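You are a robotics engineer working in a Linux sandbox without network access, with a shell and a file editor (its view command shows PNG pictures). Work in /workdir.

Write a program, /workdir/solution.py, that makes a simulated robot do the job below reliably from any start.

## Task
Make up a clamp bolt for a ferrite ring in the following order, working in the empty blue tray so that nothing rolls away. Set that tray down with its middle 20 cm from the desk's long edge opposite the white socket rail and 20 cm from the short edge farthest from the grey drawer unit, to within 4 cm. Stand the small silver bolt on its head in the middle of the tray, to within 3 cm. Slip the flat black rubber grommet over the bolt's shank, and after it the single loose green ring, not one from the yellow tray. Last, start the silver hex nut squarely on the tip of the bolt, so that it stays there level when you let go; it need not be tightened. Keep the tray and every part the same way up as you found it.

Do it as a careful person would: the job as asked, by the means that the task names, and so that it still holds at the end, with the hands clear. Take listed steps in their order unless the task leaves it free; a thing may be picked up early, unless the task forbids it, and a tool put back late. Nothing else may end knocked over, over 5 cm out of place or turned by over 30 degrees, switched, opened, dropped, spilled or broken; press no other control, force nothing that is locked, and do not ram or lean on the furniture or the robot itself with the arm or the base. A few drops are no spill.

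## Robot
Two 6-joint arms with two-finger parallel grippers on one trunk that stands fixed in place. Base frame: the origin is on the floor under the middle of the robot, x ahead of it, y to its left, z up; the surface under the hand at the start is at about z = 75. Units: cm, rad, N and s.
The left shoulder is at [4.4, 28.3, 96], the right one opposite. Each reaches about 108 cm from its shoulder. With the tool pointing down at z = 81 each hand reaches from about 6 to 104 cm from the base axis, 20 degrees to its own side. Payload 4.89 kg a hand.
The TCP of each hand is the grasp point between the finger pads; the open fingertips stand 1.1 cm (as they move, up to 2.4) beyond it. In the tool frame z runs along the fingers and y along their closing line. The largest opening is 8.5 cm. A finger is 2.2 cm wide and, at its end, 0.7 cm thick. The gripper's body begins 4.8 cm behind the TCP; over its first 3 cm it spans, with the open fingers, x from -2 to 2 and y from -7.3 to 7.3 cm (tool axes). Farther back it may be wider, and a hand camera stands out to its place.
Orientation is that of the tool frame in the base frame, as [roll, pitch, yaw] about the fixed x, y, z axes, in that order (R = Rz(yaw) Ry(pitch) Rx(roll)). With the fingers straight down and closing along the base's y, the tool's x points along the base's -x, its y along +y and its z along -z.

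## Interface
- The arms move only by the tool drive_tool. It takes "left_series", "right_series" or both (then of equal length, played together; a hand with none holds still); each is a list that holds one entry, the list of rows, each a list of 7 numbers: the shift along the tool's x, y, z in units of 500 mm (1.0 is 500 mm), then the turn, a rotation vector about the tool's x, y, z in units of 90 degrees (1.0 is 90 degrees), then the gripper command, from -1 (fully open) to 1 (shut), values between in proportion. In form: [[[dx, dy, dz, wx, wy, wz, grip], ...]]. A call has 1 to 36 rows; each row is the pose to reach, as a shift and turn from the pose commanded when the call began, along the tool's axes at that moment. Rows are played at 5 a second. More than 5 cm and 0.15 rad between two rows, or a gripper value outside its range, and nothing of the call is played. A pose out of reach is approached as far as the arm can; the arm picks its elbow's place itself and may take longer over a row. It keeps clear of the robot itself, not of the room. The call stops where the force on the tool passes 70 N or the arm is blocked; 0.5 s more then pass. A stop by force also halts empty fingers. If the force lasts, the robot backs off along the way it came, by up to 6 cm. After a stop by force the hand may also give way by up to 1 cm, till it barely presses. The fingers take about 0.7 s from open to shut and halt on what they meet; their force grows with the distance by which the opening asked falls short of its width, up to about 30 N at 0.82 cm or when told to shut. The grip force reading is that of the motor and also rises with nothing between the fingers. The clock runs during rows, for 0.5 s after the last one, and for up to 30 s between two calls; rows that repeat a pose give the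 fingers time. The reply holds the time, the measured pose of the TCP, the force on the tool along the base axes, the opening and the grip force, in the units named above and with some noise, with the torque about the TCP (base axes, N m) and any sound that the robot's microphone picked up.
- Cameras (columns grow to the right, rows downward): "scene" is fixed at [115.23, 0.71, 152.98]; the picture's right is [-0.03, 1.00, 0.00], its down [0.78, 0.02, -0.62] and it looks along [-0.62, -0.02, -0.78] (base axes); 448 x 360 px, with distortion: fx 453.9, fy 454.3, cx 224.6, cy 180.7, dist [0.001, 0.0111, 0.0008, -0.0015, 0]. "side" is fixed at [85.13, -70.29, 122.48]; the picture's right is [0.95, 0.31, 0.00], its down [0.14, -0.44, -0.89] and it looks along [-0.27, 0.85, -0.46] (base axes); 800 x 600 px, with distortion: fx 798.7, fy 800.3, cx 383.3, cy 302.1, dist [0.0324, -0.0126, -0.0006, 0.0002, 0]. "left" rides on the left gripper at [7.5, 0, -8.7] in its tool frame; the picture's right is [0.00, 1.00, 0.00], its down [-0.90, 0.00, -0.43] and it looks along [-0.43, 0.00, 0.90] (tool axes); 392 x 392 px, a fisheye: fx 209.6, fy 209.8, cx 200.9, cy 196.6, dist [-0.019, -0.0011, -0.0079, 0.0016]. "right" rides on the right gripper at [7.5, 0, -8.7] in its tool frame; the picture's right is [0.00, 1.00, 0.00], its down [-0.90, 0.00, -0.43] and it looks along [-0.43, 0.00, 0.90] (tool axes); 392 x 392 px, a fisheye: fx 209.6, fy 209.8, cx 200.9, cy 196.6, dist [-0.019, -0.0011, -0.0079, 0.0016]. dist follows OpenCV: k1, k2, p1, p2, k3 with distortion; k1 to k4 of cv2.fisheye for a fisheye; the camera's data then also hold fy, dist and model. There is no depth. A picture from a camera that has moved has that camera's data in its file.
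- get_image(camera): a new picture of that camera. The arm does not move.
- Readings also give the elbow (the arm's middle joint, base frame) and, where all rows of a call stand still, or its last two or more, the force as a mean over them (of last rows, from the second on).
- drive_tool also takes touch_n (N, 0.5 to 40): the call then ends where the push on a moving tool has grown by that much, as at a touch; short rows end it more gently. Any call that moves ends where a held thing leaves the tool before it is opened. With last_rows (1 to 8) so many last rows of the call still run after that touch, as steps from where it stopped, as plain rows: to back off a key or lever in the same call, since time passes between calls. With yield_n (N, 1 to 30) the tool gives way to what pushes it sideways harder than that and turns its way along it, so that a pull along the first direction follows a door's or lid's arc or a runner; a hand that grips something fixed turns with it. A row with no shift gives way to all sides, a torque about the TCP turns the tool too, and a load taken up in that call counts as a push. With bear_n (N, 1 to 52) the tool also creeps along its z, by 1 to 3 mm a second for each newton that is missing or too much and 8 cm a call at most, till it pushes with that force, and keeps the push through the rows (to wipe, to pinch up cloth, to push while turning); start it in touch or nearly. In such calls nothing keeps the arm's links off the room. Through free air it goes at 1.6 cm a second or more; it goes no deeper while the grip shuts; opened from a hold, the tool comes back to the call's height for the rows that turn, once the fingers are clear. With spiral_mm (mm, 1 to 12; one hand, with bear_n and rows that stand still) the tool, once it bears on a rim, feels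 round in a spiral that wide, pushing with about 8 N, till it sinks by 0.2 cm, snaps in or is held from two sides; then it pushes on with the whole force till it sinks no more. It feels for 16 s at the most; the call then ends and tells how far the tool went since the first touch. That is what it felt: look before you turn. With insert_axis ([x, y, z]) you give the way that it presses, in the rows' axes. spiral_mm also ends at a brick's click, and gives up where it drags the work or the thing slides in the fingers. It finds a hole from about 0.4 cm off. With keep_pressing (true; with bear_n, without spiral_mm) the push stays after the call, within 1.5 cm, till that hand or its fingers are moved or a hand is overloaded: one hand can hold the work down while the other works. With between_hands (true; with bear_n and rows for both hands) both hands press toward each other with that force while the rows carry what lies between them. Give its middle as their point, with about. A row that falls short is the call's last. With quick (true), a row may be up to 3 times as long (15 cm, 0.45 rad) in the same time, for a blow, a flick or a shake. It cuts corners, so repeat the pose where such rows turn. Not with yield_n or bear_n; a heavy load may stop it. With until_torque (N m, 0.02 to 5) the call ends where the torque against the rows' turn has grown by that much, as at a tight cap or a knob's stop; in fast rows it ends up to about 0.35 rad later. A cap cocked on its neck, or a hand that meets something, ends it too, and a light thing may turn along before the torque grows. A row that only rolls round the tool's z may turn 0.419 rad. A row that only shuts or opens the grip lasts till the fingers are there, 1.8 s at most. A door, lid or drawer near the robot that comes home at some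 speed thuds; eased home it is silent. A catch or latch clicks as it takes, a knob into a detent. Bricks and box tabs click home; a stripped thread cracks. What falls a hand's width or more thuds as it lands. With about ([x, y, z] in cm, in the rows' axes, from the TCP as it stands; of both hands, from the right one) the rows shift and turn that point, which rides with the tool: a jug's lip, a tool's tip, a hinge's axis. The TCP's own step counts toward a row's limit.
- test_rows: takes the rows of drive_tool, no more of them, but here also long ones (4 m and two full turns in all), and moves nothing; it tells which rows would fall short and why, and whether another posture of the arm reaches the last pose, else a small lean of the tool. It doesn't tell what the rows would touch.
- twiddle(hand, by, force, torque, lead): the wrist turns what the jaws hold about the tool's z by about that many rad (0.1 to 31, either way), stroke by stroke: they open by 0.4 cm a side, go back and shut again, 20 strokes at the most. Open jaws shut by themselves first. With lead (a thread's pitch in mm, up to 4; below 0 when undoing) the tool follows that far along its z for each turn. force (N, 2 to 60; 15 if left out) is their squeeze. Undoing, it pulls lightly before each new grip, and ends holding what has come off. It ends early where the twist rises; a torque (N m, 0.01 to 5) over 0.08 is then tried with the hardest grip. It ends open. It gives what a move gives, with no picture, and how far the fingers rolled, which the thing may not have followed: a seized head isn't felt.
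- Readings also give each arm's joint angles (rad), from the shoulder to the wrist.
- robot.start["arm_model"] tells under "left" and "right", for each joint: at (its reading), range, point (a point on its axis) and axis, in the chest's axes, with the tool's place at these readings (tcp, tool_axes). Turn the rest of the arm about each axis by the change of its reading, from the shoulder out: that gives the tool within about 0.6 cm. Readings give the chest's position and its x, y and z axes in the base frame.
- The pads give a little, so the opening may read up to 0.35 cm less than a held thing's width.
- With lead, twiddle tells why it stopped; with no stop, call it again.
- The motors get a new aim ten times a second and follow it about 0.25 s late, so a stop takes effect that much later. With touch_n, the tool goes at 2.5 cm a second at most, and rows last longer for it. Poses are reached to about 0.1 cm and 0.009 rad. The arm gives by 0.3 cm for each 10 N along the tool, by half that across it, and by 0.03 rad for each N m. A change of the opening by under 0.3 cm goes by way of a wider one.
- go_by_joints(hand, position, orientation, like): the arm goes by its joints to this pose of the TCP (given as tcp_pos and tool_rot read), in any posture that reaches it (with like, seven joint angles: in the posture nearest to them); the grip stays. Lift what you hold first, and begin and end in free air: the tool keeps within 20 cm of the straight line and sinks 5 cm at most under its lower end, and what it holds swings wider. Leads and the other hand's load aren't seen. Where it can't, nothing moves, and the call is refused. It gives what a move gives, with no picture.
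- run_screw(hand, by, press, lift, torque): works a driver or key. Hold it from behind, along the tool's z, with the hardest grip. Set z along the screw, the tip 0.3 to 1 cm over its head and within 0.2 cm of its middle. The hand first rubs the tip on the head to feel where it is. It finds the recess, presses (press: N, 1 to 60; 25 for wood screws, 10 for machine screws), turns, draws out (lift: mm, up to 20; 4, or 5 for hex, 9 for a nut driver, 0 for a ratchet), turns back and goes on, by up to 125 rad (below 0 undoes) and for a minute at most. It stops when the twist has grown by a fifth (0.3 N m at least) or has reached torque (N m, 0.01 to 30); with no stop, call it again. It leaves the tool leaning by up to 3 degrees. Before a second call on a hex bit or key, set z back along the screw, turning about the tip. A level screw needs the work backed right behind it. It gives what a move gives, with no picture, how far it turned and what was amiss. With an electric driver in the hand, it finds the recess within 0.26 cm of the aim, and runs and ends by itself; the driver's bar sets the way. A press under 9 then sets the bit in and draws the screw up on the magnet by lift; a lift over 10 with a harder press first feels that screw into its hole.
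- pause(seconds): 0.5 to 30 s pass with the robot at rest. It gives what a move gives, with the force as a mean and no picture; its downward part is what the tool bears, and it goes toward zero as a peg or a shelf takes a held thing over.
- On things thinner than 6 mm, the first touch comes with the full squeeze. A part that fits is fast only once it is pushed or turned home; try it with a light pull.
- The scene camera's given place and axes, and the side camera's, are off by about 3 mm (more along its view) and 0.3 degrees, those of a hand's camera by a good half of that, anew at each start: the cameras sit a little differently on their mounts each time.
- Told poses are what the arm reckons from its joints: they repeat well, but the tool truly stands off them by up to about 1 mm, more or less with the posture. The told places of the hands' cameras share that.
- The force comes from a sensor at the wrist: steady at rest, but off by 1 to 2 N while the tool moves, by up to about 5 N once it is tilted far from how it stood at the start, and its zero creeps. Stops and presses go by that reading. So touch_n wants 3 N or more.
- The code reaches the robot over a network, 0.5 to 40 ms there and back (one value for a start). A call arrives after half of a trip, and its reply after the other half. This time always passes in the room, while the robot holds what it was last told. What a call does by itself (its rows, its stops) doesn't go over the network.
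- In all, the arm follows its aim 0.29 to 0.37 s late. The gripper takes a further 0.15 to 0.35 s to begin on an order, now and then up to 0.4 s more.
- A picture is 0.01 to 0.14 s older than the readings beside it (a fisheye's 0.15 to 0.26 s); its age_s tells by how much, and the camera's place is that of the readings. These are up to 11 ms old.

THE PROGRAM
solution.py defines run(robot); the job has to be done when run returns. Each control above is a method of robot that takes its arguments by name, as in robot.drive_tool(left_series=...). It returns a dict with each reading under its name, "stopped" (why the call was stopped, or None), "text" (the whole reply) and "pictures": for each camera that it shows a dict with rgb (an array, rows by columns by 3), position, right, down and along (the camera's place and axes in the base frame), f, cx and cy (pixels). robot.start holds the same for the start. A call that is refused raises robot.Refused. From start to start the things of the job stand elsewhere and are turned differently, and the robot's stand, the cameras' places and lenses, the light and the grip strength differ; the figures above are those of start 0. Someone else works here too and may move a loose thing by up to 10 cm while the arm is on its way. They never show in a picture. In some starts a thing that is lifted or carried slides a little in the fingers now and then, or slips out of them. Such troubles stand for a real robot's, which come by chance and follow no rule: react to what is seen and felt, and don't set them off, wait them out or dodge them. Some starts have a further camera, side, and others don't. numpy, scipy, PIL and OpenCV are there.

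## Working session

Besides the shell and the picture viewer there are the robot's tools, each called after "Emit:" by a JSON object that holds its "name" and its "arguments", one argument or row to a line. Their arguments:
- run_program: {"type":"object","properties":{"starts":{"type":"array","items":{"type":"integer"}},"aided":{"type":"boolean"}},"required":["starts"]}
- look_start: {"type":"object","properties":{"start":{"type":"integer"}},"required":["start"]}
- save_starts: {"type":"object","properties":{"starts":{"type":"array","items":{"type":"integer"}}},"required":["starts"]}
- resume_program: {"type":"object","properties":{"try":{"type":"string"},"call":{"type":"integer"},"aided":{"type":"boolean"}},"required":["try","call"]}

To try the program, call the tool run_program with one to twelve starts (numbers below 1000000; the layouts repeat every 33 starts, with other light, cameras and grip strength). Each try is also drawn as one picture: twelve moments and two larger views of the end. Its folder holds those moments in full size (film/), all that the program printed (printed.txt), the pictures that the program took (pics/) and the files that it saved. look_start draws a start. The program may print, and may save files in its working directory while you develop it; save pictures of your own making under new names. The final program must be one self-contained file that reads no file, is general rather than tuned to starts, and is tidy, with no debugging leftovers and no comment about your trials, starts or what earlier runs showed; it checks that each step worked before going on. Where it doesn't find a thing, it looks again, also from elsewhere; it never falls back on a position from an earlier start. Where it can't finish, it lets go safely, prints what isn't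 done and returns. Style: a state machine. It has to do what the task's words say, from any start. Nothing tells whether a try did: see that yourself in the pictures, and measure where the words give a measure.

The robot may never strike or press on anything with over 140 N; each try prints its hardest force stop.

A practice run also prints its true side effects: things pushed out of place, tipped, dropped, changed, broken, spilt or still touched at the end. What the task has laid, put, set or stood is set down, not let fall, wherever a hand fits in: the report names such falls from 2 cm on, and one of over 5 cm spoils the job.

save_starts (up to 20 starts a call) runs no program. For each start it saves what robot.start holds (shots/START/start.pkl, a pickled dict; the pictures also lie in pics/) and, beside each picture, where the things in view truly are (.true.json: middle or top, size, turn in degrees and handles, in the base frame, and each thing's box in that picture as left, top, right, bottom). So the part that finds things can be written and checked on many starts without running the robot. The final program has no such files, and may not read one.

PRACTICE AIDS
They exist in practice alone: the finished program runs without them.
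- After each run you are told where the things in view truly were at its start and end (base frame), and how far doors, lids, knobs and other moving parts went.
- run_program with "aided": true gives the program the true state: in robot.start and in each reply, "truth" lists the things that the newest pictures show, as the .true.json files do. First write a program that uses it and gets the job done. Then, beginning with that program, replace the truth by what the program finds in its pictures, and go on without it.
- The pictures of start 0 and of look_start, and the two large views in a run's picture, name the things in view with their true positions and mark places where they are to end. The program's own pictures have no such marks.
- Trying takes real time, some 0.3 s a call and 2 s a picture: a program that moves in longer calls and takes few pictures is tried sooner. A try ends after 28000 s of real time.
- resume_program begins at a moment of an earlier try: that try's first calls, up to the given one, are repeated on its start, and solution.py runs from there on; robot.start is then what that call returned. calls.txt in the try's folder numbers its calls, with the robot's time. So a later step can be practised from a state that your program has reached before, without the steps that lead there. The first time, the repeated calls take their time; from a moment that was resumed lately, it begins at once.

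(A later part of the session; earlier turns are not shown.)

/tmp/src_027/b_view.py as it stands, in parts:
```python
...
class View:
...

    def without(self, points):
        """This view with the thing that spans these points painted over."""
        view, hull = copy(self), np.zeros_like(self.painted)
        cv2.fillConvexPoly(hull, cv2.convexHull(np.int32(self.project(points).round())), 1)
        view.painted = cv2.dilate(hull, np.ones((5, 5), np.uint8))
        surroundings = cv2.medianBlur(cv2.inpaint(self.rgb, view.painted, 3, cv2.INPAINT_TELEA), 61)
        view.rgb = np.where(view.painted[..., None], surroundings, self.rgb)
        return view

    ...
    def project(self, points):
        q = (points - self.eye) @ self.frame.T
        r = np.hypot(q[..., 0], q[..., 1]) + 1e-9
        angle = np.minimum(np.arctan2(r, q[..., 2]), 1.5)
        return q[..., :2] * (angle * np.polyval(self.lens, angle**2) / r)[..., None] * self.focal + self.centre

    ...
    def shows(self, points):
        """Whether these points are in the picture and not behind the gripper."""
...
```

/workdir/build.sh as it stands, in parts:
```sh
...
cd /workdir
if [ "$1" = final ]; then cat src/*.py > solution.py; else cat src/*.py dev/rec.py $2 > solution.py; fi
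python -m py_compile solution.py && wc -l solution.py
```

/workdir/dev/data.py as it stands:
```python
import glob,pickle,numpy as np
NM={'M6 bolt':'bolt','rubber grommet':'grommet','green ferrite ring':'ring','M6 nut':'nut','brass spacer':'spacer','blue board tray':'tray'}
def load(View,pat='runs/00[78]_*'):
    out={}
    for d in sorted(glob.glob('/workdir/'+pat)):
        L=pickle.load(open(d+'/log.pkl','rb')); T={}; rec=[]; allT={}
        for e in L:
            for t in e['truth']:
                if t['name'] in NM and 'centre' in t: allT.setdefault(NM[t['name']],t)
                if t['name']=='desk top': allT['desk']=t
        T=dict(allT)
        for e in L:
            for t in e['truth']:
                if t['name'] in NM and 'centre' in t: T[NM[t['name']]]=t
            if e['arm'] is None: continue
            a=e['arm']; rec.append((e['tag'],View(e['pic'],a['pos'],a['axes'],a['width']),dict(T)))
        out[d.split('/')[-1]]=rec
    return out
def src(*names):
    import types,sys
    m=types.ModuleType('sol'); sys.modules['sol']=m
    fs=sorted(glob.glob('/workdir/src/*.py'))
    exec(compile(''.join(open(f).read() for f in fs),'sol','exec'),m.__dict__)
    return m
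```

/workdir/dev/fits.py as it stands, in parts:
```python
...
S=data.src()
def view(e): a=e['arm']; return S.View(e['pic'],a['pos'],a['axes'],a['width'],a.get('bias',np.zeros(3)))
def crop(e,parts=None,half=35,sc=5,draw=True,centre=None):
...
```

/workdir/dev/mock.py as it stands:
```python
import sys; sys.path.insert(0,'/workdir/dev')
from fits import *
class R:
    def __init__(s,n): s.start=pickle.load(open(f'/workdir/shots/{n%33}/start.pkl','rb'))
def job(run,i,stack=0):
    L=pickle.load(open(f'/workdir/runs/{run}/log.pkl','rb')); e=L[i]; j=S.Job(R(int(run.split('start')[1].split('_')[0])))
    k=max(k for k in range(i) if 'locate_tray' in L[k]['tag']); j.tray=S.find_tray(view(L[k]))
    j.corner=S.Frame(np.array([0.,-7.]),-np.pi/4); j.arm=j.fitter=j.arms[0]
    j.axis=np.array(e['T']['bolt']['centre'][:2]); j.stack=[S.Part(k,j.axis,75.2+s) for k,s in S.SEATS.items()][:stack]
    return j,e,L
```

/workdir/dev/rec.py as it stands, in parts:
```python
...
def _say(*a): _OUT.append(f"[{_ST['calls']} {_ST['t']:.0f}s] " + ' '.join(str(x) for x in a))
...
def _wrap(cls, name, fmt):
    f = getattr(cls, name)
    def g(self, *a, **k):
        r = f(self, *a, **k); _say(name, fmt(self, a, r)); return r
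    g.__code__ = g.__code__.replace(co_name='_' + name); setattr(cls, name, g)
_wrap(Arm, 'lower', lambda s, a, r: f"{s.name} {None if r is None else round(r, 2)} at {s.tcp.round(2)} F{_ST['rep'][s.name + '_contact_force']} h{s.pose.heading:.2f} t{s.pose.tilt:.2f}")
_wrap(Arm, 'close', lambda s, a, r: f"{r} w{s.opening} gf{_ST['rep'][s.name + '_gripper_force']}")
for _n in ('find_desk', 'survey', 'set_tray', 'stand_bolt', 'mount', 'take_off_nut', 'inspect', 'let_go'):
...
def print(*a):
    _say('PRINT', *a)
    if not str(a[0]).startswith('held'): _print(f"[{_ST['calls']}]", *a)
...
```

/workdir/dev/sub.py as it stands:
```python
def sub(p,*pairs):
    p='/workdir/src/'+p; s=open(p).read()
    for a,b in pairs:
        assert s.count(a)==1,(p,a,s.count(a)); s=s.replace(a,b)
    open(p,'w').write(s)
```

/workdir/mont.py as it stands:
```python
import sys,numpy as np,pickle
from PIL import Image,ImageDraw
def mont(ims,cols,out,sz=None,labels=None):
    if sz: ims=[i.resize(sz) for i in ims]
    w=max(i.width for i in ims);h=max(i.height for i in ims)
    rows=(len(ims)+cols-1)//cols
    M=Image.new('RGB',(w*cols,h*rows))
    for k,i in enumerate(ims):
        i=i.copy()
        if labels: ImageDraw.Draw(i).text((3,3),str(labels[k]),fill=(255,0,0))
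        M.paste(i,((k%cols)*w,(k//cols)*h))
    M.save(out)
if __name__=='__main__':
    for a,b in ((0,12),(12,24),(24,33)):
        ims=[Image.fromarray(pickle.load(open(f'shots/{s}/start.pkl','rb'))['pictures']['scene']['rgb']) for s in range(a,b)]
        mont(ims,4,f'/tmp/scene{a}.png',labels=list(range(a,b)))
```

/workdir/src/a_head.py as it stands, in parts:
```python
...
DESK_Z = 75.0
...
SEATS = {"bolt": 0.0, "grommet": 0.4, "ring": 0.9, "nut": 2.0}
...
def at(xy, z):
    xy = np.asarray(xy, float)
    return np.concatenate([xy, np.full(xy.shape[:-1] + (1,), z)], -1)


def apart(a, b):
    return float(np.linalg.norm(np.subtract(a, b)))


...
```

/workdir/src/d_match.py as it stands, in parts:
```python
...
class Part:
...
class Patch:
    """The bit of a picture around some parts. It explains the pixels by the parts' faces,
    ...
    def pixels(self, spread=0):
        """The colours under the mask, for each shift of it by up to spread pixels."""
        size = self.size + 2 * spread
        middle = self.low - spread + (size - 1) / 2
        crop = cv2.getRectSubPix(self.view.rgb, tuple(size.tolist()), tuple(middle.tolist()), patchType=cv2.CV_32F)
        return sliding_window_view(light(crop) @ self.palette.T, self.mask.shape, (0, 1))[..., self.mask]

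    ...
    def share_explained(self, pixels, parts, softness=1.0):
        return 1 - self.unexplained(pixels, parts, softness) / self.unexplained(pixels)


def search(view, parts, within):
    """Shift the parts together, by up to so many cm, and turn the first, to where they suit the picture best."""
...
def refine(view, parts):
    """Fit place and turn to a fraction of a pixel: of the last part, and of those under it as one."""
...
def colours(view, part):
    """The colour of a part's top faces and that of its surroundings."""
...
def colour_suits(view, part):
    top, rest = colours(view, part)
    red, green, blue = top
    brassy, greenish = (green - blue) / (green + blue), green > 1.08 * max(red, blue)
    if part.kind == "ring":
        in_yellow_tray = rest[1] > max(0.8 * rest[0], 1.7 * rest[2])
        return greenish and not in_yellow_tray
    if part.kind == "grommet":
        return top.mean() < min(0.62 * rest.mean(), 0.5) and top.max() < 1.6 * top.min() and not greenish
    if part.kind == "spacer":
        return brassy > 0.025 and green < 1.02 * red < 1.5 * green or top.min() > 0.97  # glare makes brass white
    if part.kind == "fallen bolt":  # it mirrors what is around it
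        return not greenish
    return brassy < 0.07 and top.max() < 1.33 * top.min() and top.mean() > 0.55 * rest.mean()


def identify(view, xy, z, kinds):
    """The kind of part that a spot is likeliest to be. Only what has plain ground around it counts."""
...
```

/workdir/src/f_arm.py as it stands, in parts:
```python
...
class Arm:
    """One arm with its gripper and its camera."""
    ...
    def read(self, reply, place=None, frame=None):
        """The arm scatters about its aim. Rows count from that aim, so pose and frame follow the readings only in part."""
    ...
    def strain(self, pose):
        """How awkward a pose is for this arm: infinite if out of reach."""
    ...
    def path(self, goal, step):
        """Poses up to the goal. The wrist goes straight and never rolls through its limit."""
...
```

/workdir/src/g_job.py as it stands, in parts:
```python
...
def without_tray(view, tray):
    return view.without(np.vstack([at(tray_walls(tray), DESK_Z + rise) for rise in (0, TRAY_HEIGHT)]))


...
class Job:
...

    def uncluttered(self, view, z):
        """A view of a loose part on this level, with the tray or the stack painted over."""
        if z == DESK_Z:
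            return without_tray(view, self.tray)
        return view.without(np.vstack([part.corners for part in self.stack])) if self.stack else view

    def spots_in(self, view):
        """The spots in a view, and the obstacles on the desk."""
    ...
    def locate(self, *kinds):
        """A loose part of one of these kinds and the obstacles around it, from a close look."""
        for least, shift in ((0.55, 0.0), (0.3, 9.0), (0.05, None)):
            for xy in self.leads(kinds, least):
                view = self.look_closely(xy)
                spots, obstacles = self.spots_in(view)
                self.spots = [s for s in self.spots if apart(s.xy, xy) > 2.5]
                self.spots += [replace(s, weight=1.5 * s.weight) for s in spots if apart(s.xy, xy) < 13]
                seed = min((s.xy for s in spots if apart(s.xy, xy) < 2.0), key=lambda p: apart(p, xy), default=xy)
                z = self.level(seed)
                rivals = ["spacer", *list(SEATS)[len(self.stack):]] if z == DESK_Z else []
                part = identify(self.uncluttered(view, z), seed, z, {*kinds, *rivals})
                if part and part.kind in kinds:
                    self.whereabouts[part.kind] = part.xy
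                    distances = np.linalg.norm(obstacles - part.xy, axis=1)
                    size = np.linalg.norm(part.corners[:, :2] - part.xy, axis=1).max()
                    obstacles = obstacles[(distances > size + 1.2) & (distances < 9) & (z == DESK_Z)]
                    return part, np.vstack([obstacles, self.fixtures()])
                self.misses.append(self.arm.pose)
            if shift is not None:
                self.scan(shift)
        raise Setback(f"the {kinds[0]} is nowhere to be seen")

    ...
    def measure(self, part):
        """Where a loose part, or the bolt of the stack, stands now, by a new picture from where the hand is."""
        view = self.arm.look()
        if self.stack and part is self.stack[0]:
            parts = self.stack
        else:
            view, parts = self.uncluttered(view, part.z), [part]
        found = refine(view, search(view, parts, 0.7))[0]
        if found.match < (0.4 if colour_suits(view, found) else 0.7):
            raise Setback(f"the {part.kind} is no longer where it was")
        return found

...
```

Emit:
{"name": "run_program", "arguments": {
  "starts": [0,6,12],
  "aided": true
}}

```text
start 0: the program ran to its end; ended at 1171 s after 448 calls; force stops 0; side effects: none; picture: runs/030_start0/film.png
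truly, at the start (base frame, cm): blue board tray middle [76.2, 15.3, 76.1], turned -121.0 degrees; desk top top [120.2, 21.2, 75.0], turned -135.0 degrees; M6 bolt middle [85.6, 3.4, 76.0], turned 61.0 degrees; blue board tray top [76.2, 15.3, 75.2], turned -121.0 degrees; rubber grommet middle [68.4, 4.8, 75.2], turned -36.0 degrees; green ferrite ring middle [82.4, -0.3, 75.5], turned -39.0 degrees; M6 nut middle [84.6, -18.5, 75.2], turned 61.0 degrees; green plug middle [83.6, -35.4, 75.3], turned -98.0 degrees; brass spacer middle [84.8, -8.6, 75.5], turned -135.0 degrees; transformer wire middle [85.6, -39.5, 75.3]; transformer wire middle [85.9, -39.5, 75.3]; driver dust cap middle [88.3, -37.3, 75.8], turned -43.0 degrees; gate transformer board middle [83.8, -44.4, 76.4], turned 40.0 degrees; driver board middle [90.8, -35.0, 76.0], turned 47.0 degrees; power bridge board middle [95.4, -40.6, 77.8], turned 45.0 degrees
truly, at the end (base frame, cm): blue board tray middle [63.9, -7.1, 76.1], turned 170.0 degrees; desk top top [120.2, 21.2, 75.0], turned -135.0 degrees; M6 bolt middle [64.0, -7.0, 76.2], turned -87.0 degrees; blue board tray top [63.9, -7.1, 75.2], turned 170.0 degrees; rubber grommet middle [65.1, -6.9, 75.7], turned 55.0 degrees; green ferrite ring middle [82.4, -0.3, 75.5], turned -39.0 degrees; M6 nut middle [84.6, -18.5, 75.2], turned 61.0 degrees; blue plug middle [83.3, -48.8, 76.0], turned -131.0 degrees
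truly, parts that move: bench supply voltage knob turns from 0 (shut) to 270 (open) degrees: 0 at the start, 0 to 0 on the way, 0 at the end; bench supply current limit knob turns from 0 (shut) to 270 (open) degrees: 135 at the start, 135 to 135 on the way, 135 at the end; bench supply power button slides from 0 (shut) to 2 (open) mm: -0 at the start, -0 to -0 on the way, -0 at the end; pulse rate knob turns from 0 (shut) to 270 (open) degrees: 0 at the start, 0 to 0 on the way, 0 at the end; yellow-ringed fibre plug's bayonet sleeve turns from 90 (shut) to 0 (open) degrees: 0 at the start, 0 to 0 on the way, -0 at the end; pulse box power button slides from 0 (shut) to 2 (open) mm: -0 at the start, -0 to -0 on the way, -0 at the end; kit tester function knob turns from 0 (shut) to 270 (open) degrees: 0 at the start, 0 to 0 on the way, 0 at the end; kit tester power button slides from 0 (shut) to 2 (open) mm: -0 at the start, -0 to -0 on the way, -0 at the end
SLIDE [32 96s] SLIDE bolt [ 0.02 -0.04  3.14] tilt 0 w 1.6
[32] STAND_BOLT: test drop ('bolt', 'inner', 0)
   lies [-4.7 -4.7] 76.2 tilt 0 STAND_BOLT 0
[38] STAND_BOLT: no hand can get at it
SLIDE [55 152s] SLIDE bolt [0.06 0.06 3.32] tilt 0 w 1.6
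[55] STAND_BOLT: test drop ('bolt', 'outer', 0)
   lies [-8.4  4.5] 76.0 tilt 0 STAND_BOLT 0
SLIDE [120 338s] SLIDE grommet [-0.25  0.01  2.28] tilt 17 w 2.6
[120] ADD_GROMMET: test drop ('grommet', 1.25, 0)
   lies [-1.2 -0.5] 75.7 tilt 17 ADD_GROMMET 1
[224] ADD_GROMMET: the grommet is nowhere to be seen
[335] ADD_GROMMET: the grommet is nowhere to be seen
[352] ADD_GROMMET: the right arm did not get there: out of reach
[354] LET_GO: the right arm did not get there: out of reach
[437] ADD_GROMMET: the grommet is nowhere to be seen
[448] Not done: grommet, ring, nut
b(64.0,-7.0,76.2) g(65.1,-6.9,75.7,T17) n(84.6,-18.5,75.2) r(82.4,-0.3,75.5) t(63.9,-7.1,76.1) calls 448 pics 143 cpu 75

start 6: the program ran to its end; ended at 1720 s after 645 calls; force stops 0; side effects: none; picture: runs/030_start6/film.png
truly, at the start (base frame, cm): blue board tray middle [82.7, 27.3, 76.1], turned -107.0 degrees; desk top top [123.7, 24.8, 75.0], turned -135.0 degrees; M6 bolt middle [89.4, -15.5, 76.0], turned 82.0 degrees; blue board tray top [82.7, 27.3, 75.2], turned -107.0 degrees; rubber grommet middle [92.7, 11.1, 75.2], turned -79.0 degrees; green ferrite ring middle [88.7, -24.2, 75.5], turned -84.0 degrees; M6 nut middle [95.4, -17.4, 75.2], turned 47.0 degrees; green plug middle [87.1, -31.9, 75.3], turned -98.0 degrees; gate transformer board middle [87.4, -40.8, 76.4], turned 40.0 degrees; blue plug middle [86.8, -45.3, 76.0], turned -131.0 degrees; transformer wire middle [89.1, -36.0, 75.3]; transformer wire middle [89.4, -35.9, 75.3]; driver dust cap middle [91.8, -33.8, 75.8], turned -43.0 degrees; pulse rate knob middle [90.0, -46.3, 76.2], turned to 0.0 degrees (shut 0.0, open 270.0); driver board middle [94.4, -31.5, 76.0], turned 47.0 degrees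; pulse width knob middle [91.1, -47.5, 76.2], turned to 0.0 degrees (shut 0.0, open 270.0)
truly, at the end (base frame, cm): blue board tray middle [67.0, -3.5, 76.1], turned -177.0 degrees; desk top top [123.7, 24.8, 75.0], turned -135.0 degrees; M6 bolt middle [66.9, -3.5, 76.2], turned 80.0 degrees; blue board tray top [67.0, -3.5, 75.2], turned -177.0 degrees; rubber grommet middle [66.9, -3.4, 75.9], turned 139.0 degrees; green ferrite ring middle [74.2, 1.0, 77.7], turned 115.0 degrees; M6 nut middle [95.4, -17.4, 75.2], turned 47.0 degrees
truly, parts that move: pulse rate knob turns from 0 (shut) to 270 (open) degrees: 0 at the start, 0 to 0 on the way, 0 at the end; pulse width knob turns from 0 (shut) to 270 (open) degrees: 0 at the start, 0 to 0 on the way, 0 at the end; bench supply voltage knob turns from 0 (shut) to 270 (open) degrees: 0 at the start, 0 to 0 on the way, 0 at the end; bench supply current limit knob turns from 0 (shut) to 270 (open) degrees: 135 at the start, 135 to 135 on the way, 135 at the end; bench supply power button slides from 0 (shut) to 2 (open) mm: -0 at the start, -0 to -0 on the way, -0 at the end; kit tester function knob turns from 0 (shut) to 270 (open) degrees: 0 at the start, 0 to 0 on the way, 0 at the end
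SLIDE [160 436s] SLIDE ring [-0.08 -0.04  3.01] tilt 0 w 3.33
[160] ADD_RING: test drop ('ring', 'outer', 0)
   lies [8.8 3.5] 75.5 tilt 0 ADD_RING 2
SLIDE [223 611s] SLIDE ring [-0.17 -0.37  2.8 ] tilt 0 w 3.33
[223] ADD_RING: test drop ('ring', 2.0, 0)
   lies [-1.  -2.1] 75.7 tilt 0 ADD_RING 2
SLIDE [284 770s] SLIDE ring [-0.05 -0.21  0.75] tilt 0 w 3.36
[284] ADD_RING: test drop ('ring', 'rim', 0)
   lies [7.6 4.2] 77.7 tilt 0 ADD_RING 2
[364] ADD_RING: the ring is nowhere to be seen
[451] ADD_RING: the ring is nowhere to be seen
[488] ADD_RING: the fingers did not get down beside the ring
[563] ADD_RING: the ring is nowhere to be seen
[633] ADD_RING: the ring is nowhere to be seen
[645] Not done: ring, nut
b(66.9,-3.5,76.2) g(66.9,-3.4,75.9) n(95.4,-17.4,75.2) r(74.2,1.0,77.7) t(67.0,-3.5,76.1) calls 645 pics 184 cpu 88

start 12: the program ran to its end; ended at 1965 s after 789 calls; force stops 0; side effects: nut tipped; picture: runs/030_start12/film.png
truly, at the start (base frame, cm): blue board tray middle [70.9, 21.4, 76.1], turned 161.0 degrees; desk top top [113.1, 21.2, 75.0], turned -135.0 degrees; M6 bolt middle [81.0, 9.1, 76.0], turned -59.0 degrees; blue board tray top [70.9, 21.4, 75.2], turned 161.0 degrees; rubber grommet middle [89.7, -11.5, 75.2], turned -88.0 degrees; green ferrite ring middle [75.3, 8.1, 75.5], turned 139.0 degrees; M6 nut middle [75.6, -20.4, 75.2], turned 137.0 degrees; green plug middle [76.5, -35.4, 75.3], turned -98.0 degrees; transformer wire middle [78.5, -39.5, 75.3]; transformer wire middle [78.8, -39.5, 75.3]; gate transformer board middle [76.8, -44.4, 76.4], turned 40.0 degrees; driver board middle [83.8, -35.0, 76.0], turned 47.0 degrees; blue plug middle [76.2, -48.8, 76.0], turned -131.0 degrees; brass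 spacer middle [81.3, -4.9, 75.5], turned -135.0 degrees; 4A gate lead plug middle [88.0, -31.8, 75.3], turned -155.0 degrees; power bridge board middle [88.3, -40.6, 77.8], turned 45.0 degrees
truly, at the end (base frame, cm): blue board tray middle [56.6, -7.1, 76.1], turned 141.0 degrees; desk top top [113.1, 21.2, 75.0], turned -135.0 degrees; M6 bolt middle [56.5, -7.0, 76.2], turned -75.0 degrees; blue board tray top [56.6, -7.1, 75.2], turned 141.0 degrees; rubber grommet middle [56.5, -6.9, 75.9], turned -85.0 degrees; green ferrite ring middle [56.5, -7.0, 76.6], turned 120.0 degrees; M6 nut middle [56.8, -2.8, 75.7], turned 81.0 degrees; blue plug middle [76.2, -48.8, 76.0], turned -131.0 degrees; yellow plug middle [76.3, -48.9, 75.3], turned 48.0 degrees; gate transformer board middle [76.8, -44.4, 76.4], turned 40.0 degrees; pulse rate knob middle [79.4, -49.9, 76.2], turned to 0.0 degrees (shut 0.0, open 270.0); green plug middle [76.5, -35.4, 75.3], turned -98.0 degrees; transformer wire middle [78.5, -39.5, 75.3]; transformer wire middle [78.8, -39.5, 75.3]; red pulse box middle [82.5, -49.2, 76.1], turned 45.0 degrees; feedback sense lead middle [82.7, -53.0, 75.5]
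truly, parts that move: pulse rate knob turns from 0 (shut) to 270 (open) degrees: 0 at the start, 0 to 0 on the way, 0 at the end; bench supply voltage knob turns from 0 (shut) to 270 (open) degrees: 0 at the start, 0 to 0 on the way, 0 at the end; bench supply current limit knob turns from 0 (shut) to 270 (open) degrees: 135 at the start, 135 to 135 on the way, 135 at the end; bench supply power button slides from 0 (shut) to 2 (open) mm: -0 at the start, -0 to -0 on the way, -0 at the end; kit tester function knob turns from 0 (shut) to 270 (open) degrees: 0 at the start, 0 to 0 on the way, 0 at the end; yellow-ringed fibre plug's bayonet sleeve turns from 90 (shut) to 0 (open) degrees: 0 at the start, 0 to 0 on the way, 0 at the end
[93] ADD_GROMMET: the grommet is no longer where it was
SLIDE [220 582s] SLIDE nut [-3.29  0.41  2.78] tilt 180 w 2.04
[220] START_NUT: test drop ('nut', 'outer', 0)
   lies [7.5 6.9] 75.2 tilt 180 START_NUT 3
SLIDE [281 740s] SLIDE nut [0.09 0.09 2.52] tilt 180 w 2.04
[281] START_NUT: test drop ('nut', 'inner', 0)
   lies [3.7 4.7] 75.5 tilt 180 START_NUT 3
SLIDE [336 892s] SLIDE nut [ 0.3  -1.45  2.53] tilt 0 w 2.04
[336] START_NUT: test drop ('nut', 1.7, 0)
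   lies [-1.6 -1.4] 75.5 tilt 0 START_NUT 3
SLIDE [392 1050s] SLIDE nut [-4.31 -2.26  2.44] tilt 0 w 2.04
[392] START_NUT: test drop ('nut', 'rim', 0)
   lies [-1.1 -3.5] 75.5 tilt 0 START_NUT 3
SLIDE [451 1211s] SLIDE nut [2.27 1.48 2.26] tilt 90 w 1.99
[451] START_NUT: test drop ('nut', 1.0, 0)
   lies [ 2.4 -2.8] 75.7 tilt 90 START_NUT 3
[563] START_NUT: the nut is nowhere to be seen
[632] START_NUT: the fingers closed on 0.53 cm, not on the nut
[660] START_NUT: the fingers closed on 0.48 cm, not on the nut
[777] START_NUT: the nut is nowhere to be seen
[789] Not done: nut
b(56.5,-7.0,76.2) g(56.5,-6.9,75.9) n(56.8,-2.8,75.7,T90) r(56.5,-7.0,76.6) t(56.6,-7.1,76.1) calls 789 pics 227 cpu 140
```

```bash
cd /workdir; awk -F'[][ ]' '($2>=32 && $2<=48) || ($2>=120 && $2<=140) || ($2>=346 && $2<=358)' runs/030_start0/trace.txt | sed -E 's/locate\/look_closely\/look_at/lk/; s/ n\(84.*//' | cut -c1-170; sed -n '350,355p' runs/030_start0/calls.txt | cut -c1-250
python - <<'E'
import sys; sys.path.insert(0,'/workdir/dev')
from fits import *
ims=[];lab=[]
for run in ('030_start0','029_start0'):
  L=pickle.load(open(f'/workdir/runs/{run}/log.pkl','rb'))
  for i,e in enumerate(L):
    g=e['T']['grommet']; v=view(e); c=np.array(g['centre'])
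    if 5<g['tilt']<40 and v.shows(c) and S.apart(v.eye,c)<19.5 and np.linalg.norm(v.project(c)-200)<60 and 'scan' not in e['tag']:
        ims.append(crop(e,[],28,3,False,centre=v.project(c).astype(int))); lab.append(f"{run[:3]} #{i} {e['tag'][-12:]}")
mont(ims[:18],9,'/tmp/v.png',labels=lab)
E
```

```text
[32 96s] SLIDE bolt [ 0.02 -0.04  3.14] tilt 0 w 1.6
[32 96s] PRINT STAND_BOLT: test drop ('bolt', 'inner', 0)
[34 101s] let_go () -> INSPECT b(69.1,-3.4,76.2) g(68.4,4.8,75.2)
[36 104s] inspect () -> STAND_BOLT b(69.1,-3.4,76.2) g(68.4,4.8,75.2)
[38 108s]   #7 lk bolt(69.22,-3.58) m0.88
[38 108s]   #7 lk fallen bolt(70.13,-3.77) m0.92
[38 108s] locate ('bolt', 'fallen bolt') fallen bolt [70.13 -3.77] m0.86
[38 108s] PRINT STAND_BOLT: no hand can get at it
[40 113s] let_go () -> INSPECT b(69.1,-3.4,76.2) g(68.4,4.8,75.2)
[42 115s] inspect () -> STAND_BOLT b(69.1,-3.4,76.2) g(68.4,4.8,75.2)
[44 118s]   #9 lk bolt(69.22,-3.50) m0.92
[44 118s]   #9 lk fallen bolt(68.55,-3.62) m0.90
[44 118s] locate ('bolt', 'fallen bolt') bolt [69.22 -3.5 ] m0.89
[47 122s]   #10 stand_bolt/pick/measure bolt(69.17,-3.49) m0.91
[120 338s] SLIDE grommet [-0.25  0.01  2.28] tilt 17 w 2.6
[120 338s] PRINT ADD_GROMMET: test drop ('grommet', 1.25, 0)
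[122 343s] let_go () -> INSPECT b(64.0,-7.0,76.2) g(65.1,-6.9,75.7,T17)
[129 360s]   #22 inspect/find_stack/opposite_views bolt(64.08,-6.98) m0.93
[129 360s]   #22 inspect/find_stack/opposite_views bolt(64.10,-6.97) grommet(64.14,-6.81) m0.86
[129 360s]   #22 inspect/find_stack/opposite_views bolt(63.88,-7.21) m0.93
[129 360s]   #22 inspect/find_stack/opposite_views bolt(63.88,-7.21) grommet(63.99,-7.40) m0.92
[129 360s] read_stack b[-0.07 -0.11]m0.93 par [-0.2  -0.23] axis [64.05 -6.98] bias [ 0.3  -0.21 -0.  ]
[129 360s] inspect () -> ADD_GROMMET b(64.0,-7.0,76.2) g(65.1,-6.9,75.7,T17)
[136 385s]   #24 lk nut(85.11,-8.58) m0.88
[136 385s]   #24 lk spacer(84.83,-8.61) m0.97
[352 929s] PRINT ADD_GROMMET: the right arm did not get there: out of reach
[354 933s] PRINT LET_GO: the right arm did not get there: out of reach
[356 937s] let_go () -> INSPECT b(64.0,-7.0,76.2) g(65.1,-6.9,75.7,T17)
350 921.5 s drive_tool
351 927.2 s drive_tool
352 928.8 s drive_tool
353 930.9 s drive_tool
354 933.0 s drive_tool
355 935.1 s drive_tool
```

View /tmp/v.png

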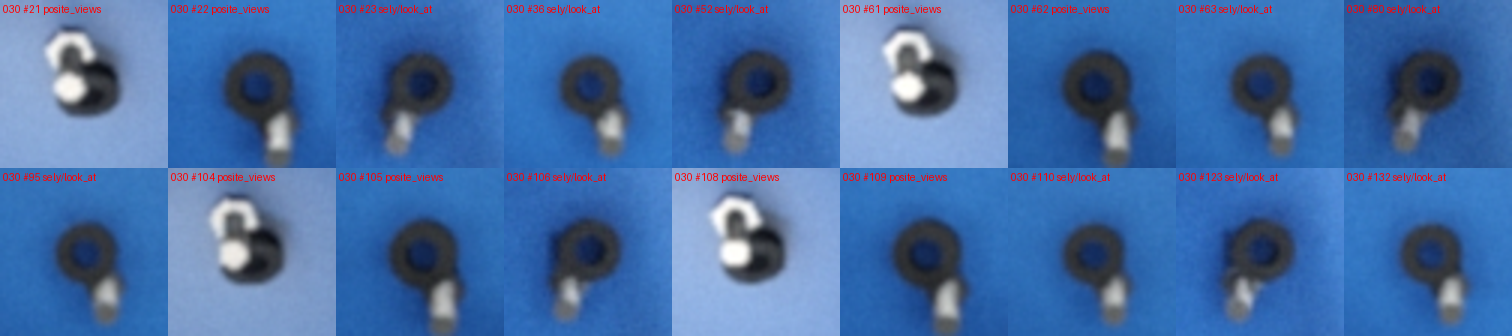

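```bash
cd /workdir; cat > /tmp/t.py <<'E'
import sys; sys.path.insert(0,'/workdir/dev')
from mock import *
for i in (23,36,52,63,80,95):
    j,e,L=job('030_start0',i,1); v=view(e); sp,ob=j.spots_in(v); c=np.array(e['T']['grommet']['centre'][:2])
    u=j.uncluttered(v,75.2); p,=S.search(u,[S.Part('grommet',c+.2,75.2)],1.)
    print(i,[(s.xy-c).round(1).tolist() for s in sp if S.apart(s.xy,c)<2.5],(p.xy-c).round(2),round(p.match,2),S.colour_suits(u,p),np.round(S.colours(u,p),2).tolist())
L=pickle.load(open('/workdir/runs/030_start0/log.pkl','rb'))
for e in L:
    if 345<e['call']<365: print(e['call'],e['tag'],e['cam'],e['arm']['pos'],e['arm']['axes'][:,2].round(2))
E
python /tmp/t.py; ls runs/030_start0/ ; sed -n 1,3p runs/030_start0/calls.txt
```

```text
23 [[0.2, 0.0]] [0.2 0.2] 0.66 False [[0.19, 0.23, 0.29], [0.18, 0.34, 0.58]]
36 [[0.2, 0.1]] [0.5  0.07] 0.6 False [[0.2, 0.33, 0.51], [0.22, 0.41, 0.66]]
52 [[0.2, -0.0]] [0.2 0.2] 0.63 False [[0.18, 0.22, 0.3], [0.19, 0.34, 0.59]]
63 [[0.2, 0.1]] [0.5  0.07] 0.58 False [[0.19, 0.3, 0.48], [0.21, 0.4, 0.63]]
80 [[0.2, 0.0]] [0.2 0.2] 0.63 False [[0.17, 0.2, 0.26], [0.16, 0.3, 0.52]]
95 [[0.2, 0.1]] [0.5  0.07] 0.59 False [[0.19, 0.3, 0.46], [0.2, 0.38, 0.61]]
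349 locate/look_closely/look_at left [63.9  -7.89 82.28] [ 0.  0. -1.]
358 inspect/locate_tray/look_at right [61.37 -2.73 91.22] [-0.  0. -1.]
361 inspect/find_stack/opposite_views right [64.01 -7.04 80.27] [-0. -0. -1.]
363 inspect/find_stack/opposite_views right [64.   -7.04 80.17] [-0. -0. -1.]
calls.txt
film
film.png
log.pkl
pics
printed.txt
solution.py
trace.txt
1 3.0 s drive_tool
2 5.3 s drive_tool
3 5.3 s get_image
```

```bash
cd /workdir; cat > /tmp/t.py <<'E'
import sys,glob; sys.path.insert(0,'/workdir/dev')
from mock import *
for f in sorted(glob.glob('runs/02[5-9]*/log.pkl')+glob.glob('runs/03*/log.pkl')):
    run=f.split('/')[1]; L=pickle.load(open(f,'rb')); n=0
    for i,e in enumerate(L):
        if not('look_closely' in e['tag'] or 'measure' in e['tag']): continue
        T=e['T']; v=view(e)
        if 'bolt' not in T or T['bolt']['centre'][2]<76.15 or T['bolt']['tilt']: continue
        b=np.array(T['bolt']['centre'][:2]); st=1
        for k in ('grommet','ring'):
            if k in T and S.apart(T[k]['centre'][:2],b)<.5: st+=1
        k=list(S.SEATS)[st]
        if k not in T: continue
        c=np.array(T[k]['centre'][:2])
        if not .6<S.apart(c,b)<3.3 or np.linalg.norm(v.project(S.at(c,75.5))-[200,190])>60: continue
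        n+=1
        if n>6: break
        stack=[S.Part(q,b,75.2+s) for q,s in S.SEATS.items()][:st]; u=v.without(np.vstack([p.corners for p in stack]))
        o=[S.identify(w,c+.2,75.2,{k}) for w in (u,v)]
        print(run,i,k,'T',T[k]['tilt'],'d%.1f'%S.apart(c,b),[p and ((p.xy-c).round(1).tolist(),round(p.match,2)) for p in o])
E
python /tmp/t.py
```

```text
029_start0 37 grommet T 15 d1.4 [None, None]
029_start0 50 grommet T 15 d1.4 [([0.0, -0.0], 0.71), None]
029_start0 59 grommet T 15 d1.4 [([0.0, 0.1], 0.81), None]
029_start0 69 grommet T 15 d1.4 [([-0.0, 0.1], 0.85), None]
029_start0 70 grommet T 15 d1.4 [([0.1, 0.1], 0.8), None]
030_start0 23 grommet T 17 d1.1 [None, None]
030_start0 36 grommet T 17 d1.1 [None, None]
030_start0 52 grommet T 17 d1.1 [None, None]
030_start0 63 grommet T 17 d1.1 [None, None]
030_start0 80 grommet T 17 d1.1 [None, None]
030_start0 95 grommet T 17 d1.1 [None, None]
030_start12 70 nut T 0 d2.1 [([-0.0, -0.1], 0.89), ([-0.0, -0.1], 0.86)]
030_start12 71 nut T 0 d2.1 [([-0.1, -0.0], 0.93), ([-0.1, -0.0], 0.92)]
030_start6 37 ring T 0 d2.4 [([0.1, -0.0], 0.91), ([0.1, -0.0], 0.88)]
030_start6 38 ring T 0 d2.4 [([0.0, -0.1], 0.91), ([0.0, -0.1], 0.89)]
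```

```bash
cd /workdir; cat > /tmp/t2.py <<'E'
import sys,glob; sys.path.insert(0,'/workdir/dev')
from mock import *
for run,idx in (('029_start0',(37,50,59,109)),('030_start0',(23,36,52,63,80,95))):
  L=pickle.load(open(f'runs/{run}/log.pkl','rb'))
  for i in idx:
    e=L[i]; v=view(e); c=np.array(e['T']['grommet']['centre'][:2]); p,=S.search(v,[S.Part('grommet',c+.2,75.2)],1.)
    q,=S.refine(v,[p]); w=S.Patch(v,[q],6)
    print(i,(p.xy-c).round(2),round(p.match,2),round(float(w.share_explained(w.pixels()[0,0],[q])),2),S.colour_suits(v,p),np.round(S.colours(v,p),2).tolist())
E
python /tmp/t2.py
```

```text
37 [ 0.01 -0.03] 0.64 0.34 False [[0.21, 0.24, 0.3], [0.21, 0.36, 0.59]]
50 [ 0.05 -0.09] 0.58 0.36 False [[0.2, 0.22, 0.26], [0.22, 0.33, 0.52]]
59 [ 0.01 -0.03] 0.63 0.32 False [[0.2, 0.22, 0.27], [0.2, 0.35, 0.57]]
109 [-0.1   0.01] 0.84 0.66 True [[0.13, 0.15, 0.19], [0.14, 0.27, 0.51]]
23 [0.17 0.09] 0.59 0.26 False [[0.21, 0.23, 0.28], [0.2, 0.33, 0.55]]
36 [ 0.11 -0.01] 0.55 0.27 True [[0.22, 0.25, 0.3], [0.22, 0.4, 0.64]]
52 [0.24 0.14] 0.55 0.27 False [[0.19, 0.22, 0.3], [0.2, 0.33, 0.55]]
63 [ 0.19 -0.05] 0.57 0.3 True [[0.2, 0.24, 0.31], [0.22, 0.39, 0.62]]
80 [0.17 0.09] 0.54 0.28 False [[0.18, 0.2, 0.25], [0.18, 0.3, 0.5]]
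95 [ 0.11 -0.02] 0.52 0.27 True [[0.21, 0.23, 0.28], [0.21, 0.37, 0.6]]
```

```bash
cd /workdir; python - <<'E'
import sys; sys.path.insert(0,'dev')
from sub import sub
sub('b_view.py',('''    def without(self, points):
        """This view with the thing that spans these points painted over."""
        view, hull = copy(self), np.zeros_like(self.painted)
        cv2.fillConvexPoly(hull, cv2.convexHull(np.int32(self.project(points).round())), 1)
        view.painted = cv2.dilate(hull, np.ones((5, 5), np.uint8))
''','''    def cover(self, points):
        return cv2.fillConvexPoly(np.zeros_like(self.painted), cv2.convexHull(np.int32(self.project(points).round())), 1)

    def without(self, points, spared=None):
        """This view with the thing that spans these points painted over, except where a part is in front of it."""
        view = copy(self)
        view.painted = cv2.dilate(self.cover(points), np.ones((5, 5), np.uint8))
        if spared:
            view.painted &= 1 - self.cover(spared.corners)
'''))
sub('d_match.py',('''    if part.kind == "grommet":
        return top.mean()''','''    if part.kind == "grommet" and part.z > DESK_Z:
        return top.max() < 0.7 * rest.max() and not greenish
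    if part.kind == "grommet":
        return top.mean()'''))
sub('g_job.py',('''    def uncluttered(self, view, z):
        """A view of a loose part on this level, with the tray or the stack painted over."""
        if z == DESK_Z:
            return without_tray(view, self.tray)
        return view.without(np.vstack([part.corners for part in self.stack])) if self.stack else view
''','''    def uncluttered(self, view, z, loose=None):
        """A view of loose parts on this level, with the tray or the stack painted over."""
        if z == DESK_Z:
            return without_tray(view, self.tray)
        return view.without(np.vstack([part.corners for part in self.stack]), loose) if self.stack else view
'''),
('''                part = identify(self.uncluttered(view, z), seed, z, {*kinds, *rivals})
                if part and part.kind in kinds:
''','''                part = identify(self.uncluttered(view, z, Part(kinds[0], seed, z)), seed, z, {*kinds, *rivals})
                if part and part.kind in kinds and all(apart(part.xy, fitted.xy) > 0.7 for fitted in self.stack):
'''),
('view, parts = self.uncluttered(view, part.z), [part]','view, parts = self.uncluttered(view, part.z, part), [part]'))
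E
sed -i 's/u=v.without(np.vstack(\[p.corners for p in stack\]))/u=v.without(np.vstack([p.corners for p in stack])); v=v.without(np.vstack([p.corners for p in stack]),S.Part(k,c+[.2,-.1],75.2))/' /tmp/t.py; python /tmp/t.py
```

```text
029_start0 37 grommet T 15 d1.4 [([0.1, 0.1], 0.84), ([0.1, 0.2], 0.84)]
029_start0 50 grommet T 15 d1.4 [([0.0, -0.0], 0.71), ([0.0, -0.0], 0.65)]
029_start0 59 grommet T 15 d1.4 [([0.0, 0.1], 0.81), ([0.1, 0.1], 0.79)]
029_start0 69 grommet T 15 d1.4 [([-0.0, 0.1], 0.85), ([-0.0, 0.1], 0.83)]
029_start0 70 grommet T 15 d1.4 [([0.1, 0.1], 0.8), ([0.1, 0.1], 0.78)]
030_start0 23 grommet T 17 d1.1 [([0.1, 0.1], 0.85), ([0.0, 0.0], 0.84)]
030_start0 36 grommet T 17 d1.1 [None, ([-0.1, 0.0], 0.93)]
030_start0 52 grommet T 17 d1.1 [([0.1, 0.1], 0.78), ([0.0, 0.0], 0.81)]
030_start0 63 grommet T 17 d1.1 [None, ([-0.0, 0.0], 0.92)]
030_start0 80 grommet T 17 d1.1 [([0.1, 0.1], 0.75), ([0.1, 0.1], 0.73)]
030_start0 95 grommet T 17 d1.1 [None, ([-0.0, 0.0], 0.92)]
030_start12 70 nut T 0 d2.1 [([-0.0, -0.1], 0.89), ([-0.0, -0.1], 0.89)]
030_start12 71 nut T 0 d2.1 [([-0.1, -0.0], 0.93), ([-0.1, -0.0], 0.93)]
030_start6 37 ring T 0 d2.4 [([0.1, -0.0], 0.91), ([0.1, -0.0], 0.91)]
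030_start6 38 ring T 0 d2.4 [([0.0, -0.1], 0.91), ([0.0, -0.1], 0.9)]
```

```bash
cd /workdir; python - <<'E'
import sys; sys.path.insert(0,'dev')
from sub import sub
sub('d_match.py',("return top.max() < 0.7 * rest.max() and not greenish","return top.max() < min(0.7 * rest.max(), 2.0 * top.min()) and not greenish"))
s=open('dev/rec.py').read()
s=s.replace("_wrap(Arm, 'close'","""_mv = Arm.move
def _move(self, goal, *a):
    was = self.pose
    try: return _mv(self, goal, *a)
    except Setback as x:
        if 'get there' in str(x): _say('MOVEFAIL', self.name, was, goal, self.strain(goal), self.tcp, _ST['rep']['text'][:900].replace('\\n', ' '))
        raise
Arm.move = _move
_wrap(Arm, 'close'""")
open('dev/rec.py','w').write(s)
s=open('dev/x31.py').read()
import re
s=re.sub(r"_PLANS=.*","_PLANS=[[('grommet',w,0) for w in (1.25,.8,.5,.25)],[('ring',w,0) for w in (1.6,1.2,.85,.6)],[('nut',w,0) for w in (.4,.7,1.3)]]",s).replace("+300","+170")
open('dev/x31.py','w').write(s)
E
./build.sh dev dev/x31.py
```

```text
1508 solution.py
```

Emit:
{"name": "run_program", "arguments": {
  "starts": [0,6,12],
  "aided": true
}}

```text
start 0: the program ran to its end; ended at 1210 s after 448 calls; force stops 0; side effects: none; picture: runs/031_start0/film.png
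truly, at the start (base frame, cm): blue board tray middle [76.2, 15.3, 76.1], turned -121.0 degrees; desk top top [120.2, 21.2, 75.0], turned -135.0 degrees; M6 bolt middle [85.6, 3.4, 76.0], turned 61.0 degrees; blue board tray top [76.2, 15.3, 75.2], turned -121.0 degrees; rubber grommet middle [68.4, 4.8, 75.2], turned -36.0 degrees; green ferrite ring middle [82.4, -0.3, 75.5], turned -39.0 degrees; M6 nut middle [84.6, -18.5, 75.2], turned 61.0 degrees; green plug middle [83.6, -35.4, 75.3], turned -98.0 degrees; brass spacer middle [84.8, -8.6, 75.5], turned -135.0 degrees; transformer wire middle [85.6, -39.5, 75.3]; transformer wire middle [85.9, -39.5, 75.3]; driver dust cap middle [88.3, -37.3, 75.8], turned -43.0 degrees; gate transformer board middle [83.8, -44.4, 76.4], turned 40.0 degrees; driver board middle [90.8, -35.0, 76.0], turned 47.0 degrees; power bridge board middle [95.4, -40.6, 77.8], turned 45.0 degrees
truly, at the end (base frame, cm): blue board tray middle [63.8, -7.1, 76.1], turned 170.0 degrees; desk top top [120.2, 21.2, 75.0], turned -135.0 degrees; M6 bolt middle [63.9, -7.3, 76.2], turned -6.0 degrees; blue board tray top [63.8, -7.1, 75.2], turned 170.0 degrees; rubber grommet middle [63.6, -6.4, 76.1], turned 15.0 degrees; green ferrite ring middle [82.4, -0.3, 75.5], turned -39.0 degrees; M6 nut middle [84.6, -18.5, 75.2], turned 61.0 degrees; blue plug middle [83.3, -48.8, 76.0], turned -131.0 degrees
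truly, parts that move: bench supply voltage knob turns from 0 (shut) to 270 (open) degrees: 0 at the start, 0 to 0 on the way, 0 at the end; bench supply current limit knob turns from 0 (shut) to 270 (open) degrees: 135 at the start, 135 to 135 on the way, 135 at the end; bench supply power button slides from 0 (shut) to 2 (open) mm: -0 at the start, -0 to -0 on the way, -0 at the end; pulse rate knob turns from 0 (shut) to 270 (open) degrees: 0 at the start, 0 to 0 on the way, 0 at the end; yellow-ringed fibre plug's bayonet sleeve turns from 90 (shut) to 0 (open) degrees: 0 at the start, 0 to 0 on the way, 0 at the end; kit tester function knob turns from 0 (shut) to 270 (open) degrees: 0 at the start, 0 to 0 on the way, 0 at the end; kit tester power button slides from 0 (shut) to 2 (open) mm: -0 at the start, -0 to -0 on the way, -0 at the end; pulse box power button slides from 0 (shut) to 2 (open) mm: -0 at the start, -0 to -0 on the way, -0 at the end
SLIDE [80 237s] SLIDE grommet [-0.07 -0.11  2.28] tilt 18 w 2.6
[80] ADD_GROMMET: test drop ('grommet', 1.25, 0)
   lies [-1.2  0.1] 75.7 tilt 18 ADD_GROMMET 1
SLIDE [106 321s] SLIDE grommet [-0.12  0.08  0.27] tilt 0 w 2.57
SLIDE [153 455s] SLIDE grommet [ 1.28 -0.47  2.4 ] tilt 180 w 2.57
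[153] ADD_GROMMET: test drop ('grommet', 0.8, 0)
   lies [ 0.5 -2. ] 75.5 tilt 180 ADD_GROMMET 1
SLIDE [251 715s] SLIDE grommet [-0.23  0.31  1.79] tilt 90 w 2.6
[251] ADD_GROMMET: test drop ('grommet', 0.5, 0)
   lies [ 0.4 -0.7] 76.1 tilt 90 ADD_GROMMET 1
[336] ADD_GROMMET: the grommet is nowhere to be seen
[436] ADD_GROMMET: the grommet is nowhere to be seen
[448] Not done: grommet, ring, nut
b(63.9,-7.3,76.2) g(63.6,-6.4,76.1,T90) n(84.6,-18.5,75.2) r(82.4,-0.3,75.5) t(63.8,-7.1,76.1) calls 448 pics 120 cpu 62

start 6: the program ran to its end; ended at 1618 s after 611 calls; force stops 0; side effects: ferrite ring tipped; picture: runs/031_start6/film.png
truly, at the start (base frame, cm): blue board tray middle [82.7, 27.3, 76.1], turned -107.0 degrees; desk top top [123.7, 24.8, 75.0], turned -135.0 degrees; M6 bolt middle [89.4, -15.5, 76.0], turned 82.0 degrees; blue board tray top [82.7, 27.3, 75.2], turned -107.0 degrees; rubber grommet middle [92.7, 11.1, 75.2], turned -79.0 degrees; green ferrite ring middle [88.7, -24.2, 75.5], turned -84.0 degrees; M6 nut middle [95.4, -17.4, 75.2], turned 47.0 degrees; green plug middle [87.1, -31.9, 75.3], turned -98.0 degrees; gate transformer board middle [87.4, -40.8, 76.4], turned 40.0 degrees; blue plug middle [86.8, -45.3, 76.0], turned -131.0 degrees; transformer wire middle [89.1, -36.0, 75.3]; transformer wire middle [89.4, -35.9, 75.3]; driver dust cap middle [91.8, -33.8, 75.8], turned -43.0 degrees; pulse rate knob middle [90.0, -46.3, 76.2], turned to 0.0 degrees (shut 0.0, open 270.0); driver board middle [94.4, -31.5, 76.0], turned 47.0 degrees; pulse width knob middle [91.1, -47.5, 76.2], turned to 0.0 degrees (shut 0.0, open 270.0)
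truly, at the end (base frame, cm): blue board tray middle [67.1, -3.5, 76.1], turned -177.0 degrees; desk top top [123.7, 24.8, 75.0], turned -135.0 degrees; M6 bolt middle [66.5, -3.2, 76.2], turned 92.0 degrees; blue board tray top [67.1, -3.5, 75.2], turned -177.0 degrees; rubber grommet middle [66.5, -3.2, 76.0], turned 154.0 degrees; green ferrite ring middle [67.5, -4.8, 76.2], turned 165.0 degrees; M6 nut middle [95.4, -17.4, 75.2], turned 47.0 degrees
truly, parts that move: pulse rate knob turns from 0 (shut) to 270 (open) degrees: 0 at the start, 0 to 0 on the way, 0 at the end; pulse width knob turns from 0 (shut) to 270 (open) degrees: 0 at the start, 0 to 0 on the way, 0 at the end; bench supply voltage knob turns from 0 (shut) to 270 (open) degrees: 0 at the start, 0 to 0 on the way, 0 at the end; bench supply current limit knob turns from 0 (shut) to 270 (open) degrees: 135 at the start, 135 to 135 on the way, 135 at the end; bench supply power button slides from 0 (shut) to 2 (open) mm: -0 at the start, -0 to -0 on the way, -0 at the end; kit tester function knob turns from 0 (shut) to 270 (open) degrees: 0 at the start, 0 to 0 on the way, 0 at the end
SLIDE [184 487s] SLIDE ring [0.35 0.13 2.24] tilt 24 w 3.33
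[184] ADD_RING: test drop ('ring', 1.6, 0)
   lies [ 3.8 -0.8] 75.7 tilt 0 ADD_RING 2
SLIDE [250 659s] SLIDE ring [-0.42 -0.87  1.98] tilt 90 w 3.33
[250] ADD_RING: test drop ('ring', 1.2, 0)
   lies [-1.1 -1.9] 76.4 tilt 90 ADD_RING 2
[320] ADD_RING: the fingers closed on 2.50 cm, not on the ring
SLIDE [408 1053s] SLIDE ring [ 0.98 -0.71  2.87] tilt 153 w 3.39
[408] ADD_RING: test drop ('ring', 0.85, 0)
   lies [ 0.  -1.3] 76.2 tilt 153 ADD_GROMMET 1
[510] ADD_GROMMET: the grommet is nowhere to be seen
[530] TAKE_OFF_NUT: the fingers missed the nut
[544] TAKE_OFF_NUT: the fingers missed the nut
[558] TAKE_OFF_NUT: the fingers missed the nut
[572] TAKE_OFF_NUT: the fingers missed the nut
[586] TAKE_OFF_NUT: the fingers missed the nut
[600] TAKE_OFF_NUT: the fingers missed the nut
[611] Not done: nut
b(66.5,-3.2,76.2) g(66.5,-3.2,76.0,T11) n(95.4,-17.4,75.2) r(67.5,-4.8,76.2,T157) t(67.1,-3.5,76.1) calls 611 pics 162 cpu 127

start 12: the program ran to its end; ended at 518 s after 200 calls; force stops 0; side effects: none; picture: runs/031_start12/film.png
truly, at the start (base frame, cm): blue board tray middle [70.9, 21.4, 76.1], turned 161.0 degrees; desk top top [113.1, 21.2, 75.0], turned -135.0 degrees; M6 bolt middle [81.0, 9.1, 76.0], turned -59.0 degrees; blue board tray top [70.9, 21.4, 75.2], turned 161.0 degrees; rubber grommet middle [89.7, -11.5, 75.2], turned -88.0 degrees; green ferrite ring middle [75.3, 8.1, 75.5], turned 139.0 degrees; M6 nut middle [75.6, -20.4, 75.2], turned 137.0 degrees; green plug middle [76.5, -35.4, 75.3], turned -98.0 degrees; transformer wire middle [78.5, -39.5, 75.3]; transformer wire middle [78.8, -39.5, 75.3]; gate transformer board middle [76.8, -44.4, 76.4], turned 40.0 degrees; driver board middle [83.8, -35.0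, 76.0], turned 47.0 degrees; blue plug middle [76.2, -48.8, 76.0], turned -131.0 degrees; brass spacer middle [81.3, -4.9, 75.5], turned -135.0 degrees; 4A gate lead plug middle [88.0, -31.8, 75.3], turned -155.0 degrees; power bridge board middle [88.3, -40.6, 77.8], turned 45.0 degrees
truly, at the end (base frame, cm): blue board tray middle [56.4, -6.9, 76.1], turned 141.0 degrees; desk top top [113.1, 21.2, 75.0], turned -135.0 degrees; M6 bolt middle [56.4, -6.7, 76.2], turned -75.0 degrees; blue board tray top [56.4, -6.9, 75.2], turned 141.0 degrees; rubber grommet middle [56.4, -6.8, 75.9], turned -34.0 degrees; green ferrite ring middle [75.3, 8.1, 75.5], turned 139.0 degrees; M6 nut middle [75.6, -20.4, 75.2], turned 137.0 degrees; blue plug middle [76.2, -48.8, 76.0], turned -131.0 degrees; yellow plug middle [76.3, -48.9, 75.3], turned 48.0 degrees; gate transformer board middle [76.8, -44.4, 76.4], turned 40.0 degrees; green plug middle [76.5, -35.4, 75.3], turned -98.0 degrees; transformer wire middle [78.5, -39.5, 75.3]; transformer wire middle [78.8, -39.5, 75.3]; red pulse box middle [82.5, -49.2, 76.1], turned 45.0 degrees; feedback sense lead middle [82.7, -53.0, 75.5]; overcurrent sense lead middle [82.8, -52.6, 75.5]
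truly, parts that move: pulse rate knob turns from 0 (shut) to 270 (open) degrees: 0 at the start, 0 to 0 on the way, 0 at the end; bench supply voltage knob turns from 0 (shut) to 270 (open) degrees: 0 at the start, 0 to 0 on the way, 0 at the end; bench supply current limit knob turns from 0 (shut) to 270 (open) degrees: 135 at the start, 135 to 135 on the way, 135 at the end; bench supply power button slides from 0 (shut) to 2 (open) mm: -0 at the start, -0 to -0 on the way, -0 at the end; kit tester function knob turns from 0 (shut) to 270 (open) degrees: 0 at the start, 0 to 0 on the way, 0 at the end; yellow-ringed fibre plug's bayonet sleeve turns from 90 (shut) to 0 (open) degrees: 0 at the start, 0 to 0 on the way, 0 at the end
[137] ADD_GROMMET: the grommet did not come down onto its seat
[200] Not done: ring, nut
b(56.4,-6.7,76.2) g(56.4,-6.8,75.9) n(75.6,-20.4,75.2) r(75.3,8.1,75.5) t(56.4,-6.9,76.1) calls 200 pics 40 cpu 18
```

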